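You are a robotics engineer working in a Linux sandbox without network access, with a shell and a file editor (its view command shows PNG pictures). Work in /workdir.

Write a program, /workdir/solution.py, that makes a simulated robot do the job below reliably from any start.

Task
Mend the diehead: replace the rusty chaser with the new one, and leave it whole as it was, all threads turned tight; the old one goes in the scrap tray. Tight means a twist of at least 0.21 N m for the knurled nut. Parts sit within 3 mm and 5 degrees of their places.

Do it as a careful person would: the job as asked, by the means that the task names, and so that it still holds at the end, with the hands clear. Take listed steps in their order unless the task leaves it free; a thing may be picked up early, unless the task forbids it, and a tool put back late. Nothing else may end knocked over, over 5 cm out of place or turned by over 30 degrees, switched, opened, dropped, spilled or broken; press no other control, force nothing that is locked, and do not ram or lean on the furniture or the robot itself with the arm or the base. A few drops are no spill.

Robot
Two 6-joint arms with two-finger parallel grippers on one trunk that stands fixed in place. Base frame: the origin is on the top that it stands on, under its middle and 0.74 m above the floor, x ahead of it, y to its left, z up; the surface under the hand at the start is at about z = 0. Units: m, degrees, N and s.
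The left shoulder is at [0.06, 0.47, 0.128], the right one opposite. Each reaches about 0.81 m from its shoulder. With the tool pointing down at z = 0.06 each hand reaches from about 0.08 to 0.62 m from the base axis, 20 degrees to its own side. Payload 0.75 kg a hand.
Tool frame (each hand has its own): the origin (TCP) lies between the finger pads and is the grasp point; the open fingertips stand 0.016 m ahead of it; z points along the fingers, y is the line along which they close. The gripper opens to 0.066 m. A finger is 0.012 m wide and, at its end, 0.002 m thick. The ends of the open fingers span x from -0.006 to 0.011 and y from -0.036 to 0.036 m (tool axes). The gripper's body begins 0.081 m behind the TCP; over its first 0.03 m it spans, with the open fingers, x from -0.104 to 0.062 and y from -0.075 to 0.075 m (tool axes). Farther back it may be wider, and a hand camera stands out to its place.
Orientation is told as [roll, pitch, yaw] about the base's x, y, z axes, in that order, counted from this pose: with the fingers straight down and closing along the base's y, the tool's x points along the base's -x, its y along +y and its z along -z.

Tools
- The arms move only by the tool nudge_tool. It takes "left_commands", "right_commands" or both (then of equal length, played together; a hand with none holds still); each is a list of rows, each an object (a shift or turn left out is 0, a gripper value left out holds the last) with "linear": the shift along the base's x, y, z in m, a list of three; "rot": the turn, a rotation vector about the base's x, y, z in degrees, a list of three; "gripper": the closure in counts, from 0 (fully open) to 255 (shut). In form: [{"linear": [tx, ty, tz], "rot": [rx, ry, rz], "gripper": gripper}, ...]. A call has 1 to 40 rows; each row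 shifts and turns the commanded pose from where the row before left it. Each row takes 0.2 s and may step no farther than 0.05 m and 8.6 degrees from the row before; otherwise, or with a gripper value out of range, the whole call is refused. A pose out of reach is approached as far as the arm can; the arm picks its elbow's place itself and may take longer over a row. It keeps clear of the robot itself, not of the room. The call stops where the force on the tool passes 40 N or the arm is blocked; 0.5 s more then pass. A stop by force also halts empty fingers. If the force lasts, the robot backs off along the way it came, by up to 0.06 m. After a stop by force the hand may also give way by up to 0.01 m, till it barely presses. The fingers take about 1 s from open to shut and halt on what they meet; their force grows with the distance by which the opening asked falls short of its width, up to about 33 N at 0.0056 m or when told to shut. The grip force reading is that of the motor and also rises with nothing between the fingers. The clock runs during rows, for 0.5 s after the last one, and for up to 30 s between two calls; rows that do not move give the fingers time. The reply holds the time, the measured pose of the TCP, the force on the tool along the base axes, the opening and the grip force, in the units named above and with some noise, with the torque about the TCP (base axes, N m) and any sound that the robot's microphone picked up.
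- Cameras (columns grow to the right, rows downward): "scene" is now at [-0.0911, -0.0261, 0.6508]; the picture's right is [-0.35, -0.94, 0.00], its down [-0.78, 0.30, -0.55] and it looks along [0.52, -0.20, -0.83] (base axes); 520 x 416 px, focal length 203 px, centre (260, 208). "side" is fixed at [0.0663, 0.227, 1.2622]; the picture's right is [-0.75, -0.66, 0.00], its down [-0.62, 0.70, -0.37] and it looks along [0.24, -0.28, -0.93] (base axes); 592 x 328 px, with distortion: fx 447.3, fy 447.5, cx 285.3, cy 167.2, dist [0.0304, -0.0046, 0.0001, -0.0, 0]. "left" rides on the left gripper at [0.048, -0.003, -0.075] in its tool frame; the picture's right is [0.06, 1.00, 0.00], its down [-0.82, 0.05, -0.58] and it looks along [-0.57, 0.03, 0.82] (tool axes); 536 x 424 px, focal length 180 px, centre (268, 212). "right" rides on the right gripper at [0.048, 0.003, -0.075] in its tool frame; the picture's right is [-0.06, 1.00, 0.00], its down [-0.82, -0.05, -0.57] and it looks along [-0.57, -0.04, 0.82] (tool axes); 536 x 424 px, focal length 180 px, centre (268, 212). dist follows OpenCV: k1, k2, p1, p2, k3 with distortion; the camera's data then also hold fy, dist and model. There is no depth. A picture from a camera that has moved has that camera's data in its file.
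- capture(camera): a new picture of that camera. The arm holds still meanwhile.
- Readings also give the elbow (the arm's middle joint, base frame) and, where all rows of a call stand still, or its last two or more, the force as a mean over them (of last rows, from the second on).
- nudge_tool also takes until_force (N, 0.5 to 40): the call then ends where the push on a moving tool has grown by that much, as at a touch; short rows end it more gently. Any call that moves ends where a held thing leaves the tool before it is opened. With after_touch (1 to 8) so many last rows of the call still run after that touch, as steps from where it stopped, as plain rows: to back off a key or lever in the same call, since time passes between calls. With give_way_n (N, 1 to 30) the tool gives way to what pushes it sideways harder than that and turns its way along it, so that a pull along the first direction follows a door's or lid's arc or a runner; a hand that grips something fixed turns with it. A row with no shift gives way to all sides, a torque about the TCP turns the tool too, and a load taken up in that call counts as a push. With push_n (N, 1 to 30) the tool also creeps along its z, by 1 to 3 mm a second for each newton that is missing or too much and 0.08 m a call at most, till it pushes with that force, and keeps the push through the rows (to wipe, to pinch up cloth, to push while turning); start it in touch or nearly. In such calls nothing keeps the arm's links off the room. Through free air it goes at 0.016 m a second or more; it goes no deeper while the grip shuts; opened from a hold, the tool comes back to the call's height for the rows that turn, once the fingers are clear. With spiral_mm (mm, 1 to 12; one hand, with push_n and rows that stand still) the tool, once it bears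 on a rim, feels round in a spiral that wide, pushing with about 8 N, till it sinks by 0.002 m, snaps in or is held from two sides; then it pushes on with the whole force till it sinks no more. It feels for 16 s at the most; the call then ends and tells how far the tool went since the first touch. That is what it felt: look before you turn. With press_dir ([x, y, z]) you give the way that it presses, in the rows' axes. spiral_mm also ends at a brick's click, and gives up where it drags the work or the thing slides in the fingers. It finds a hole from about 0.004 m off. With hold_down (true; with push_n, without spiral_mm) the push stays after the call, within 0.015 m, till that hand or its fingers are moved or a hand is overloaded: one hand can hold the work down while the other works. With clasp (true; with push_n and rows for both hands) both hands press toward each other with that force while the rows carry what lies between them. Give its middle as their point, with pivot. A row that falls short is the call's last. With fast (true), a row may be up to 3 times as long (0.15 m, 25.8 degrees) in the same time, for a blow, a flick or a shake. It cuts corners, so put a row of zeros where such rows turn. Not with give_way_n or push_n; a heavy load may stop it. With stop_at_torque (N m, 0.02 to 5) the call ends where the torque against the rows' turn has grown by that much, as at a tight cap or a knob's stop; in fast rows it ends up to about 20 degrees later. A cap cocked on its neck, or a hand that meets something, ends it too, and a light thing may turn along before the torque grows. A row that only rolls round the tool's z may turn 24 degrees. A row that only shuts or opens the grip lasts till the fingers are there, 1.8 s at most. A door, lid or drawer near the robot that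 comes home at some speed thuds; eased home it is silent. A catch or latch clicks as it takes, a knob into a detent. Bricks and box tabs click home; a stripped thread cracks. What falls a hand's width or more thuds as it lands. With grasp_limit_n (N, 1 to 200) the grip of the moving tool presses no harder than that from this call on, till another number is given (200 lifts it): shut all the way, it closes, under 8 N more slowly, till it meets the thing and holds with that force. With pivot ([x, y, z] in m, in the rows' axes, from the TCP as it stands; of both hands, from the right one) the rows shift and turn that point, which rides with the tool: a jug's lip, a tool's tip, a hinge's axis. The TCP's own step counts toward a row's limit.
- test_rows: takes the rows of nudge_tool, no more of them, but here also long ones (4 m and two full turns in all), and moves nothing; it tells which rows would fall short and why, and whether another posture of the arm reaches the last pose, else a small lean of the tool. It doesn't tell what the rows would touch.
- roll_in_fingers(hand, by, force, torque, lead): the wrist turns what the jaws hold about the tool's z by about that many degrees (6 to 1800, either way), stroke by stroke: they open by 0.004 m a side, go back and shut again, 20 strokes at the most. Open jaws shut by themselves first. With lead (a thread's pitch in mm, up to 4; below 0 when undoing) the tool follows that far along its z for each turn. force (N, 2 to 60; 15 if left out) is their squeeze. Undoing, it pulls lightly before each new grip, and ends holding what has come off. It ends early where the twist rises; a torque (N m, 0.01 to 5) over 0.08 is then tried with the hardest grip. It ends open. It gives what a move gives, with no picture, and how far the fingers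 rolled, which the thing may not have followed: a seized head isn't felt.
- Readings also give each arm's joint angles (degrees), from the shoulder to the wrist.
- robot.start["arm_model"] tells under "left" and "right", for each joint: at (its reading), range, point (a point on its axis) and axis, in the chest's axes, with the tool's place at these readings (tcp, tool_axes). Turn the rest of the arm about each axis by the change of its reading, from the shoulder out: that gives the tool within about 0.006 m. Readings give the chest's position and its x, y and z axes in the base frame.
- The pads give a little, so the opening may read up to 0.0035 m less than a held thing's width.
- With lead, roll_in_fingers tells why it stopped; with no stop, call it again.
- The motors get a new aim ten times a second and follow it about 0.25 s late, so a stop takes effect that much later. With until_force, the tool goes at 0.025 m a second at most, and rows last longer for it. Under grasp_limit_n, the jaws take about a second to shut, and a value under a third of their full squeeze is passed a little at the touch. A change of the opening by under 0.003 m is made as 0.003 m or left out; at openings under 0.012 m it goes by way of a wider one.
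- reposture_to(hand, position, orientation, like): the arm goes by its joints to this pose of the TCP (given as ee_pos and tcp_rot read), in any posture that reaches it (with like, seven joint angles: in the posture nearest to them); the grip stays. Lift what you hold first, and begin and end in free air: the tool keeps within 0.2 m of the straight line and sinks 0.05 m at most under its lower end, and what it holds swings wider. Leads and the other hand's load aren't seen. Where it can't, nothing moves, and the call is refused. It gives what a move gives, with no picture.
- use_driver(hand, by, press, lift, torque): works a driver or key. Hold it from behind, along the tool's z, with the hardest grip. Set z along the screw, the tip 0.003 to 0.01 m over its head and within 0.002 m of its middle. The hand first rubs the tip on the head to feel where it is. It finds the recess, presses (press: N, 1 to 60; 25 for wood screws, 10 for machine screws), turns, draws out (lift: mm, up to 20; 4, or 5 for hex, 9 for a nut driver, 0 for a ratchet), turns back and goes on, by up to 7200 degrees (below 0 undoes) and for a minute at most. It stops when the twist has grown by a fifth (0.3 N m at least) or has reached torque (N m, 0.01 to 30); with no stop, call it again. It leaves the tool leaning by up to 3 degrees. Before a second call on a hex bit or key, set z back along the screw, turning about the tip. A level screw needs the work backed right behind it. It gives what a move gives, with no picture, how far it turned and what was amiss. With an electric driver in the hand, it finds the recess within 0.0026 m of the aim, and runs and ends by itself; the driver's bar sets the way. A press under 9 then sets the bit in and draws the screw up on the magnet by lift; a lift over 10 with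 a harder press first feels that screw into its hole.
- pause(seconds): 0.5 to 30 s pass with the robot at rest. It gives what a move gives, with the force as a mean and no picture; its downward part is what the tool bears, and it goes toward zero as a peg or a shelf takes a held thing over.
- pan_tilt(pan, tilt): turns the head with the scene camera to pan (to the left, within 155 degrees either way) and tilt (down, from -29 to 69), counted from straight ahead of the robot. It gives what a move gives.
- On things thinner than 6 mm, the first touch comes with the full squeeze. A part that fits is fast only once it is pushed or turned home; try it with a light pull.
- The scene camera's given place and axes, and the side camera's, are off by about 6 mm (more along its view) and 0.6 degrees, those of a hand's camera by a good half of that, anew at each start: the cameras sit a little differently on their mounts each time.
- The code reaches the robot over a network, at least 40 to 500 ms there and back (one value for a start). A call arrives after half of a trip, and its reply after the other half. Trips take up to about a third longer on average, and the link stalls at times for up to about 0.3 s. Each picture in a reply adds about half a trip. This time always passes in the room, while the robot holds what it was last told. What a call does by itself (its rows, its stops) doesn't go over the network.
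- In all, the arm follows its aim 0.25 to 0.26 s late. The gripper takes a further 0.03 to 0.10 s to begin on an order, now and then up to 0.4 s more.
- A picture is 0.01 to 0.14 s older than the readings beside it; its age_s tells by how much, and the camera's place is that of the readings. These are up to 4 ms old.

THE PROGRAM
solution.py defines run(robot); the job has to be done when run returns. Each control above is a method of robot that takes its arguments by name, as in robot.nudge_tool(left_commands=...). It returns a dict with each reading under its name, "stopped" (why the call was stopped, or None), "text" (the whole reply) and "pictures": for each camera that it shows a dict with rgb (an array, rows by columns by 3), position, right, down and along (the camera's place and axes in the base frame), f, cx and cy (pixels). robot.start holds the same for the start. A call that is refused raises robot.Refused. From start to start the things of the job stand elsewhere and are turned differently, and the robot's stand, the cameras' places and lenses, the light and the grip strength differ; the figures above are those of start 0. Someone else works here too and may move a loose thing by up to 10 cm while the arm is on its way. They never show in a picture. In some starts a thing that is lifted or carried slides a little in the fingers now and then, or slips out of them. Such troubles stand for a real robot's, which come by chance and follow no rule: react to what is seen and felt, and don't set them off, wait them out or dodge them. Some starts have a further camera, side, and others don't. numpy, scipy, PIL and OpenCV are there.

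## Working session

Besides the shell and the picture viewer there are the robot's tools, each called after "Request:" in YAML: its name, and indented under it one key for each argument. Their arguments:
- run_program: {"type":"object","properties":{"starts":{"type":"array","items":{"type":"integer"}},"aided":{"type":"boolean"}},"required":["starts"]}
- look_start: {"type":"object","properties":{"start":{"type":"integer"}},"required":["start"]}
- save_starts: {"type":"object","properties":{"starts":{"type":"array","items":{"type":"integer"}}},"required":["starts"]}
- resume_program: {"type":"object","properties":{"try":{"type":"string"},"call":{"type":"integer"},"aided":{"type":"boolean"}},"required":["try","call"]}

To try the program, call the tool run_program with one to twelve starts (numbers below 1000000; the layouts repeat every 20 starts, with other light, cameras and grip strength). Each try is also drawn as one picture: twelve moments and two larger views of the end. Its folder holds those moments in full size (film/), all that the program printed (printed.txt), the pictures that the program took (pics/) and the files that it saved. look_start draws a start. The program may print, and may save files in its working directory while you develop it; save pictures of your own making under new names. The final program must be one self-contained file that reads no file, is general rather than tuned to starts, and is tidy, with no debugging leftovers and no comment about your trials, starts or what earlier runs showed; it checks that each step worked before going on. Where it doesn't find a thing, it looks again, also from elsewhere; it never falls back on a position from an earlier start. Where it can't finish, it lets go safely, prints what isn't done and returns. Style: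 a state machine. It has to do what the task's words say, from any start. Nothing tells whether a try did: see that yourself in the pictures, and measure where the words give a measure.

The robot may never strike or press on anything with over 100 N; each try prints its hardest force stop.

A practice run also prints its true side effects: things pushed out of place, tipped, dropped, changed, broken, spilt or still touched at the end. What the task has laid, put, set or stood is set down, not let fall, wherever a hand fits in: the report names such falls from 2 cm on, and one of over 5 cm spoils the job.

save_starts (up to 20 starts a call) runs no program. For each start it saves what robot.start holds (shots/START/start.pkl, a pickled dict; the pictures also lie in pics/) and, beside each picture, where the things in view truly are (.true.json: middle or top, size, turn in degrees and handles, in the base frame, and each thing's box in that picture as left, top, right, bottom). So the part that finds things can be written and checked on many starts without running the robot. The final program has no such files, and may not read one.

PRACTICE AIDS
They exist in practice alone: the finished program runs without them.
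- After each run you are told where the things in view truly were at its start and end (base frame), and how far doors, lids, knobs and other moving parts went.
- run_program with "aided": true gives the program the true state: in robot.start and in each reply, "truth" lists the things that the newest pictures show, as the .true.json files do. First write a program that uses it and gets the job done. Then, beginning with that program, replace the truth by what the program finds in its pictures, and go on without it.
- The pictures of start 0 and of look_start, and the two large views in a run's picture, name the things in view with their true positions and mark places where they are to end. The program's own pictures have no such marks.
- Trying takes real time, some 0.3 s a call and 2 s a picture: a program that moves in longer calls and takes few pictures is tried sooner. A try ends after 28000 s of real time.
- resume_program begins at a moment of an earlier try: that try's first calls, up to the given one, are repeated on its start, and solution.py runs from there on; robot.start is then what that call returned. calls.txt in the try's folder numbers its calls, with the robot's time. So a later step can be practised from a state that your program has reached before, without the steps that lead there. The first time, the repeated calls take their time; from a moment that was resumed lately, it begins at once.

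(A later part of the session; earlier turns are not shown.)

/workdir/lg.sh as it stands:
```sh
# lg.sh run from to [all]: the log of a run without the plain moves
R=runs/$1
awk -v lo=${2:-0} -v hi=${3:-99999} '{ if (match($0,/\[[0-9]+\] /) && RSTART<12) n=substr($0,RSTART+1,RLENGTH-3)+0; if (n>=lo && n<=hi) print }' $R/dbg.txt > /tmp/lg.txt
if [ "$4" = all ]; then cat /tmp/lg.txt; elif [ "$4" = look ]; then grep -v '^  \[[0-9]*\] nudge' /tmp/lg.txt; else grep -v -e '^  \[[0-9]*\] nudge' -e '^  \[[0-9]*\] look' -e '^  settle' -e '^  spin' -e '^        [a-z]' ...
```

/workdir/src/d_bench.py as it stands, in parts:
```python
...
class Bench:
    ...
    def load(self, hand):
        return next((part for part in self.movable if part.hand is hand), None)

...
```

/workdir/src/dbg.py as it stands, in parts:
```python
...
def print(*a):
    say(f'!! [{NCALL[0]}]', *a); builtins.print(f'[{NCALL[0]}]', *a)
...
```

```bash
cd /workdir && W=200 sh lg.sh 041_start316 480 590 | cut -c1-200 | head -40; W=200 sh lg.sh 041_start315 455 488 all | cut -c1-170; python3 - <<'EOF'
import pickle,glob,numpy as np
last=None
for f in sorted(glob.glob('/workdir/runs/041_start316/dbg/*.pkl')):
    d=pickle.load(open(f,'rb'))
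    t=[(t['centre'],t['yaw'],t['tilt']) for t in d['truth'] if t['name']=='knurled nut' and t['centre'][1]<-0.08]
    if t and t!=last: print(f[-8:],t); last=t
EOF
```

```text
!! [480] The left nut is tight at 0.47 N m.
  * [482] sits left nut True
     >> heard: thud
  * [487] sight right nut False 0/0 | err [-39. -69.   0.] Tyaw -96.0 Ttilt 180
!! [487] fit_nuts: the right nut isn't where it was
CK 487 lost right nut
!! [487] LOST right nut last [-253. -153.] [([0.0, 45.0, 86.0], 111.0, 0), ([-214.0, -84.0, 20.0], -96.0, 180)]
  * [498] survey steel cpu 18.3 n=5 [-214.  -85.   20.] t179 s0.35 f0.68 o1.0; [-214.  -85.   20.] t178 s0.34 f0.67 o1.0; [-328.   -3.   13.] t76 s0.14 f0.38 o0.8; [-343.    4.   13.] t76 s0.09 f0.20 
  * [508] survey steel cpu 7.6 n=2 [-214.  -85.   20.] t180 s0.47 f0.61 o1.0; [-214.  -84.   20.] t180 s0.46 f0.58 o1.0;
  * [508] examine True right nut mid [-214.  -85.   20.] tilt 180 z [-0.01 -0.   -1.  ] x [-0.77 -0.63  0.01] seated False | err [ 0. -1.  0.] Tyaw -96.0 Ttilt 180
  * [508] seek right nut mid [-214.  -85.   20.] tilt 180 z [-0.01 -0.   -1.  ] x [-0.77 -0.63  0.01] seated False | err [ 0. -1.  0.] Tyaw -96.0 Ttilt 180
  * [510] plan_rescue right grip 2 slant 48 -> place [-255. -185.    8.] tilt 76 slant 56
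  * let_go right nut [ 0.   0.  -1.4] [ 0.2 -0.1  0. ] [-0.2, -2.6, 10.5]
  * [539] survey steel cpu 17.3 n=4 [-233. -183.   13.] t76 s0.25 f0.53 o1.0; [-105. -287.   20.] t1 s0.19 f0.36 o0.6; [ -18. -289.   12.] t76 s0.10 f0.28 o0.8; [-100. -281.   20.] t1 s0.19 f0.37 o0.6
  * [551] survey steel cpu 3.5 n=1 [-234. -183.   12.] t76 s0.37 f0.51 o1.0;
  * [551] examine True right nut mid [-234. -183.   12.] tilt 76 z [0.97 0.03 0.25] x [-0.25 -0.01  0.97] seated False | err [-1.  1.  0.] Tyaw 104.0 Ttilt 76
  * [551] seek right nut mid [-234. -183.   12.] tilt 76 z [0.97 0.03 0.25] x [-0.25 -0.01  0.97] seated False | err [-1.  1.  0.] Tyaw 104.0 Ttilt 76
  * [554] plan_rescue right grip 1 slant 40 -> place [-200. -269.    0.] tilt 0 slant 36
  * let_go right nut [ 0.   0.  -1.4] [ 0.  -0.2  0. ] [1.5, 1.4, 17.7]
  * [586] survey steel cpu 14.4 n=3 [-201. -270.   21.] t1 s0.51 f0.78 o1.0; [ -99. -299.   12.] t76 s0.27 f0.52 o1.0; [ -12. -295.   20.] t180 s0.09 f0.27 o0.8; [  -0. -418.   13.] t76 s0.05 f0.18 o0
  [455] nudge 1  t=989.7 r [0.3557, -0.0184, 0.1094] [-1.0, 0.9, -160.2] F[-2.1, -2.8, 0.0] M[0.29, 0.03, 0.08] w=0.0287 g=33.4
  [456] nudge 39 {'stop_at_torque': 0.15} t=998.4 r [0.3555, -0.0182, 0.1085] [0.5, 1.4, -86.4] F[1.7, 4.1, -1.0] M[-0.03, -0.09, 0.02] w=0.0287 g=32.9
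  spin 286/286 drift [-0.2  0.2 -0.9] lean [0.  0.2] twist 0.02
  [457] nudge 1  t=999.5 r [0.3554, -0.0182, 0.1085] [0.5, 1.5, -86.4] F[2.6, 5.0, 5.6] M[-0.23, 0.37, 0.05] w=0.0287 g=33.0
  [458] nudge 1  t=1000.9 r [0.3555, -0.0178, 0.1064] [0.6, 1.6, -86.4] F[3.4, 4.1, 1.2] M[-0.07, 0.05, 0.02] w=0.0478 g=0.1
  [459] nudge 4  t=1002.5 r [0.3558, -0.0177, 0.1065] [0.7, 1.7, -86.3] F[3.1, 3.8, -0.2] M[0.0, 0.03, -0.02] w=0.0478 g=0.0
  * [459] dip [  0.3  45.8 103.3][0.2 0.5][3.1, 3.8, -0.2]
  [460] nudge 37  t=1010.8 r [0.3585, -0.0176, 0.1169] [-2.0, 1.7, -160.8] F[1.8, 1.5, 0.7] M[-0.07, 0.03, 0.0] w=0.0478 g=0.0
  spin -286/-286 drift [ 2.7  0.2 10.4] lean [0.6 1.2] twist -0.00
  [461] look r [  3.  46. 114.] d [ 0.1  0.1 -0.2] [ 0. -0. -0.] diehe:59/61 cover:64/66 leftn:40/40
        left nut [ 0.  45.  67.5]  yaw -0.0 | err [ 0. -0.  0.] Tyaw -141.0 Ttilt 0
  * [461] sight left nut True 40/40 | err [ 0. -0.  0.] Tyaw -141.0 Ttilt 0
  [462] nudge 2  t=1012.6 r [0.358, -0.0186, 0.1058] [-0.9, 1.0, -160.4] F[-1.4, -1.7, 0.2] M[0.09, 0.01, 0.03] w=0.0478 g=0.0
  [463] nudge 2  t=1013.8 r [0.3556, -0.0191, 0.106] [-0.6, 0.6, -160.2] F[2.2, 2.3, 0.1] M[-0.09, 0.02, 0.0] w=0.0478 g=0.0
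  settle 2 [ 0.2 -0.5 -0.7] [-0.5  0.  -0. ]
  [464] nudge 1  t=1014.9 r [0.3556, -0.0191, 0.106] [-0.6, 0.6, -160.1] F[0.3, 0.5, -0.5] M[-0.01, 0.02, 0.01] w=0.0478 g=0.0
  [465] nudge 1  t=1016.3 r [0.3552, -0.0184, 0.1057] [-0.6, 0.7, -160.1] F[-1.5, -1.1, -0.7] M[0.1, 0.01, -0.05] w=0.0287 g=32.9
  [466] nudge 39 {'stop_at_torque': 0.15} t=1024.9 r [0.3554, -0.0186, 0.1049] [0.4, 0.9, -86.2] F[4.6, 5.3, 3.8] M[-0.12, 0.1, 0.01] w=0.0287 g=32.8
  spin 286/286 drift [ 0.2 -0.2 -0.8] lean [-0.1 -0.3] twist 0.01
  [467] nudge 1  t=1026.0 r [0.3554, -0.0187, 0.1048] [0.3, 1.0, -86.2] F[2.8, 2.0, 2.2] M[-0.07, -0.22, 0.03] w=0.0287 g=33.1
  [468] nudge 1  t=1027.4 r [0.3549, -0.0181, 0.1049] [0.1, 1.1, -86.2] F[1.7, 2.8, 0.4] M[0.0, 0.03, 0.01] w=0.0478 g=0.0
  [469] nudge 5  t=1029.3 r [0.3539, -0.018, 0.1082] [0.2, 1.6, -86.2] F[0.8, 2.9, -1.2] M[0.04, -0.09, -0.01] w=0.0478 g=0.0
  * [469] dip [ -1.5  45.6 104.9][-0.3  0.4][0.8, 2.9, -1.2]
  [470] nudge 37  t=1037.6 r [0.3561, -0.0168, 0.1116] [-1.7, 1.2, -160.6] F[2.2, 3.4, 0.0] M[0.04, -0.04, -0.04] w=0.0478 g=0.0
  spin -286/-286 drift [2.2 1.2 3.4] lean [0.2 0.8] twist -0.04
  [471] look r [  1.  47. 108.] d [ 0.1 -0.1 -0. ] [-0. -0.  0.] diehe:57/59 cover:63/66 leftn:40/40
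        left nut [ 0.  45.  66.5]  yaw -0.0 | err [ 0. -0.  0.] Tyaw -65.0 Ttilt 0
  * [471] sight left nut True 40/40 | err [ 0. -0.  0.] Tyaw -65.0 Ttilt 0
  [472] nudge 2  t=1039.4 r [0.3551, -0.018, 0.1067] [-1.2, 1.1, -160.2] F[0.2, 1.8, 2.2] M[-0.05, 0.08, 0.01] w=0.0478 g=0.1
  settle 1 [-0.2  0.5  1. ] [ 0.2 -0.3 -0. ]
  [473] nudge 1  t=1040.5 r [0.3545, -0.0182, 0.1072] [-1.3, 0.9, -160.2] F[-1.9, -2.7, -0.4] M[-0.05, -0.03, 0.0] w=0.0478 g=0.1
  [474] nudge 1  t=1041.9 r [0.3557, -0.0182, 0.1074] [-1.3, 1.0, -160.4] F[1.6, 1.4, 6.8] M[-0.27, 0.09, -0.01] w=0.0286 g=33.1
  [475] nudge 39 {'stop_at_torque': 0.15} t=1046.9 r [0.3551, -0.0188, 0.1068] [0.3, -1.8, 49.3] F[0.0, 1.8, 0.3] M[0.09, 0.21, -0.17] w=0.0286 g=32.8
  STOP [475] stopped in row 20 (right hand): the torque grew by the amount asked; the commanded pose is now the measured one [0.0, 1.8, 0.3] [0.09, 0.21, -0.17]
  spin 150/286 drift [-0.6 -0.6 -0.6] lean [0.6 0.3] twist -0.18
  [476] nudge 4  t=1048.6 r [0.3551, -0.0188, 0.1068] [0.4, -1.7, 48.1] F[-1.2, -2.4, -0.6] M[0.1, -0.17, 0.12] w=0.0286 g=33.1
  spin 1/3 drift [-0. -0. -0.] lean [0.5 0.3] twist 0.12
  [477] nudge 4  t=1050.3 r [0.3551, -0.0188, 0.1068] [0.5, -1.7, 44.9] F[1.4, 2.4, -0.8] M[-0.25, -0.2, 0.17] w=0.0286 g=32.7
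  spin 3/3 drift [0. 0. 0.] lean [0.5 0.3] twist 0.18
  [478] nudge 4  t=1051.9 r [0.3551, -0.0187, 0.1067] [0.6, -1.7, 41.3] F[2.2, 5.5, 5.4] M[-0.31, -0.18, 0.17] w=0.0286 g=33.1
  spin 4/3 drift [ 0.   0.1 -0.1] lean [0.5 0.3] twist 0.18
  [479] nudge 4  t=1053.6 r [0.3551, -0.0187, 0.1067] [0.7, -1.6, 38.0] F[2.8, 4.1, 5.5] M[-0.26, -0.14, 0.24] w=0.0286 g=33.5
  spin 3/3 drift [-0. -0. -0.] lean [0.5 0.3] twist 0.25
  [480] nudge 4  t=1055.2 r [0.3551, -0.0187, 0.1067] [0.8, -1.6, 34.4] F[2.5, 5.0, 5.2] M[-0.37, -0.15, 0.2] w=0.0286 g=32.9
  spin 4/3 drift [0. 0. 0.] lean [0.5 0.3] twist 0.21
  [481] nudge 4  t=1056.9 r [0.3551, -0.0187, 0.1067] [0.9, -1.6, 31.0] F[2.9, 4.4, 5.2] M[-0.35, -0.1, 0.27] w=0.0286 g=33.0
  spin 3/3 drift [0. 0. 0.] lean [0.5 0.3] twist 0.28
  [482] nudge 4  t=1058.6 r [0.355, -0.0187, 0.1067] [0.9, -1.5, 27.6] F[3.0, 3.8, 6.0] M[-0.36, -0.08, 0.31] w=0.0286 g=33.6
  spin 3/3 drift [-0.1 -0.  -0. ] lean [0.5 0.2] twist 0.32
  [483] nudge 4  t=1060.2 r [0.355, -0.0186, 0.1067] [1.0, -1.4, 24.2] F[1.7, 3.7, 5.9] M[-0.33, -0.07, 0.3] w=0.0286 g=33.3
  spin 3/3 drift [-0.   0.1 -0. ] lean [0.5 0.2] twist 0.31
  [484] nudge 4  t=1061.9 r [0.355, -0.0186, 0.1067] [1.1, -1.4, 20.9] F[3.1, 4.2, 5.7] M[-0.22, 0.04, 0.39] w=0.0286 g=33.1
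  spin 3/3 drift [0. 0. 0.] lean [0.5 0.3] twist 0.39
  [485] nudge 4  t=1063.5 r [0.355, -0.0186, 0.1066] [1.2, -1.3, 17.2] F[2.4, 3.2, 4.9] M[-0.15, -0.02, 0.4] w=0.0286 g=32.6
  spin 4/3 drift [-0.  -0.  -0.1] lean [0.5 0.3] twist 0.40
  [486] nudge 4  t=1065.1 r [0.3549, -0.0186, 0.1066] [1.4, -1.3, 14.1] F[3.9, 4.8, 5.6] M[-0.31, -0.03, 0.49] w=0.0286 g=32.8
  spin 3/3 drift [-0.1 -0.  -0. ] lean [0.6 0.4] twist 0.50
  [487] nudge 1  t=1066.2 r [0.3549, -0.0186, 0.1066] [1.5, -1.3, 13.9] F[2.3, 2.6, 3.1] M[-0.34, -0.16, -0.12] w=0.0286 g=33.0
  [488] nudge 1  t=1067.9 r [0.3544, -0.0179, 0.1065] [1.7, -1.2, 14.5] F[2.6, 3.5, 0.0] M[-0.08, 0.02, 0.03] w=0.0476 g=0.1
!! [488] The left nut is tight at 0.50 N m.
0253.pkl [([0.056, -0.17, 0.059], 37.0, 1)]
0259.pkl [([0.054, -0.17, 0.02], 37.0, 0)]
0487.pkl [([0.093, -0.101, 0.02], -96.0, 180)]
0519.pkl [([0.094, -0.102, 0.04], -97.0, 180)]
0523.pkl [([0.073, -0.201, 0.053], 101.0, 79)]
0531.pkl [([0.074, -0.201, 0.012], 104.0, 76)]
0566.pkl [([0.073, -0.201, 0.033], 103.0, 77)]
0570.pkl [([0.107, -0.287, 0.06], 45.0, 1)]
0578.pkl [([0.107, -0.287, 0.02], 45.0, 0)]
0610.pkl [([0.107, -0.287, 0.042], 45.0, 1)]
```

```bash
cd /workdir && W=200 sh lg.sh 041_start316 480 487 all | cut -c1-190; W=200 sh lg.sh 041_start316 250 266 all | cut -c1-190; grep -n "heard" runs/04[01]*/dbg.txt runs/03[45]*/dbg.txt | head -30
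```

```text
  [480] nudge 1  t=1125.8 l [0.3053, 0.022, 0.1009] [2.4, -0.7, -97.0] F[0.8, -2.0, 0.5] M[0.01, 0.05, -0.01] w=0.0479 g=0.0
!! [480] The left nut is tight at 0.47 N m.
  [481] nudge 7  t=1128.1 l [0.3049, 0.0231, 0.1267] [2.3, 0.1, -96.5] F[1.3, -1.7, -2.0] M[-0.16, -0.04, -0.03] w=0.0479 g=0.1
  [482] look l [  0.  47. 129.] d [ 0.2 -0.2  0.1] [0.1 0.  0. ] diehe:53/53 cover:68/77 leftn:33/40
        left nut [ 0.  45.  66.3]  yaw -0.0 | err [0. 0. 0.] Tyaw 111.0 Ttilt 0
  * [482] sits left nut True
  [483] nudge 2  t=1130.4 l [0.3046, 0.0233, 0.1374] [2.3, 0.1, -96.5] F[1.1, -0.4, -2.4] M[-0.14, -0.02, 0.0] w=0.0479 g=0.1
  [484] nudge 19  t=1135.1 l [0.2416, 0.3477, 0.2415] [1.2, -2.4, -34.6] F[1.1, -1.0, 0.4] M[0.0, -0.06, 0.04] w=0.0479 g=0.0
  [485] nudge 15  t=1139.0 r [0.0535, -0.1692, 0.1363] [-1.0, 1.8, -15.5] F[0.0, -3.4, 0.1] M[-0.12, -0.02, 0.01] w=0.0479 g=0.2
  [486] nudge 5  t=1141.0 r [0.0528, -0.1711, 0.0733] [-0.2, 1.3, -15.8] F[-0.5, 0.4, 2.7] M[-0.12, 0.02, -0.03] w=0.0479 g=0.1
     >> heard: thud
  [487] look r [-252. -153.   73.] d [-0.  0. -0.] [-0.  0.  0.] diehe:0/0 cover:0/0 leftn:0/0 right:0/40
        right nut [-252.9 -153.     0. ]  yaw -73.6 | err [-39. -69.   0.] Tyaw -96.0 Ttilt 180
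  * [487] sight right nut False 0/0 | err [-39. -69.   0.] Tyaw -96.0 Ttilt 180
!! [487] fit_nuts: the right nut isn't where it was
CK 487 lost right nut
!! [487] LOST right nut last [-253. -153.] [([0.0, 45.0, 86.0], 111.0, 0), ([-214.0, -84.0, 20.0], -96.0, 180)]
  [250] nudge 2  t=633.1 r [0.3066, -0.0617, 0.1297] [-0.8, -1.6, -158.6] F[0.9, -0.5, -3.0] M[0.11, -0.06, -0.01] w=0.0289 g=33.1
  [251] nudge 11  t=636.3 r [0.0499, -0.171, 0.1338] [-0.9, -1.1, -158.8] F[1.2, 2.7, -0.8] M[-0.12, -0.03, -0.01] w=0.0289 g=33.3
  [252] nudge 4  t=638.0 r [0.0529, -0.1717, 0.0756] [-0.3, -1.7, -159.4] F[0.4, 1.6, 0.0] M[-0.1, -0.02, 0.02] w=0.0289 g=33.0
  [253] look r [-252. -153.   75.] d [0. 0. 0.] [0. 0. 0.] diehe:0/0 cover:0/0 right:22/23
       held right nut slide [-0.6  0.  -0.2] [ 0.  -0.9  0. ] | err [-0.  0. -0.] Tyaw 37.0 Ttilt 1
  [254] nudge 5  t=640.6 r [0.0535, -0.1713, 0.0446] [-0.2, -1.2, -159.6] F[0.3, -0.3, 0.0] M[-0.1, 0.02, 0.01] w=0.0289 g=33.0
  settle 0 [ 1.1  0.5 -0.4] [-0.2 -0.2 -0.2]
  [255] nudge 8  t=643.1 r [0.0515, -0.1719, 0.0365] [-0.5, -1.3, -159.6] F[-0.8, -5.1, 20.0] M[-0.36, -0.1, -0.09] w=0.0289 g=32.9
  * let_go right nut [ 0.   0.  -0.5] [ 0.1  0.  -0. ] [-0.8, -5.1, 20.0]
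  [256] nudge 1  t=644.2 r [0.0515, -0.1719, 0.0366] [-0.5, -1.3, -159.7] F[0.5, -0.4, 4.0] M[0.11, 0.03, 0.01] w=0.0289 g=32.9
  [257] nudge 1  t=645.7 r [0.0505, -0.1716, 0.0364] [-0.5, -1.2, -159.6] F[-0.1, -0.3, -1.3] M[0.12, 0.0, -0.01] w=0.0479 g=0.0
  [258] nudge 7  t=648.0 r [0.0501, -0.1718, 0.0671] [-0.9, -1.1, -159.2] F[0.0, 0.1, -2.0] M[0.1, 0.05, -0.02] w=0.0479 g=0.1
  [259] look r [-255. -153.   67.] d [ 0. -0. -0.] [ 0. -0.  0.] diehe:0/0 cover:0/0 right:40/40
        right nut [-252.9 -153.     0. ]  yaw -73.6 | err [0. 0. 0.] Tyaw 37.0 Ttilt 0
  [259] look r [-255. -153.   67.] d [ 0.  0. -0.] [ 0. -0.  0.] diehe:0/0 cover:0/0 right:40/40
        right nut [-252.9 -152.9    0. ]  yaw -73.6 | err [0. 0. 0.] Tyaw 37.0 Ttilt 0
  * [259] sight right nut True 40/40 | err [0. 0. 0.] Tyaw 37.0 Ttilt 0
CK 259 remove_cover t=648.0 cpu=17
  [260] nudge 4  t=650.5 r [0.0488, -0.1732, 0.1415] [-0.9, -1.5, -158.7] F[-0.6, -0.2, -0.7] M[0.09, -0.02, 0.01] w=0.0479 g=0.0
  [261] nudge 23  t=656.1 r [0.306, -0.0184, 0.1401] [1.4, -0.7, 88.6] F[-2.9, -4.7, -1.1] M[0.09, -0.07, 0.02] w=0.0657 g=0.0
  [262] nudge 2  t=657.5 r [0.3065, -0.0153, 0.1222] [1.6, -1.0, 88.3] F[1.2, 1.2, 1.5] M[-0.1, 0.03, 0.0] w=0.0657 g=0.2
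  [263] look r [  1.   2. 122.] d [ 0.2 -0.2 -0.1] [0.  0.1 0.1] diehe:46/50 cover:111/120
  * [263] sight cover True 111/120 | err [ 0.  0. -0.] Tyaw -90.0 Ttilt 0
  [264] nudge 2  t=659.5 r [0.3067, -0.0174, 0.1103] [1.6, -0.5, 88.2] F[0.9, 0.8, 1.0] M[-0.08, 0.1, -0.01] w=0.0657 g=0.1
  settle 1 [ 1.1 -0.8 -0.2] [-0.2  0.2 -0.1]
  [265] nudge 6  t=661.5 r [0.3053, -0.0166, 0.0832] [1.4, -0.5, 88.1] F[1.1, 1.0, 0.7] M[-0.09, 0.07, -0.01] w=0.0657 g=0.1
  [266] look r [-1.  1. 83.] d [-0.3  0.2 -0.1] [ 0.1 -0.  -0. ] diehe:42/45 cover:94/111
  * [266] sight cover True 94/111 | err [ 0.  0. -0.] Tyaw -90.0 Ttilt 0
runs/041_start316/dbg.txt:794:     >> heard: thud
runs/034_start200/dbg.txt:372:     >> heard: thud
runs/035_start219/dbg.txt:360:     >> heard: thud
```

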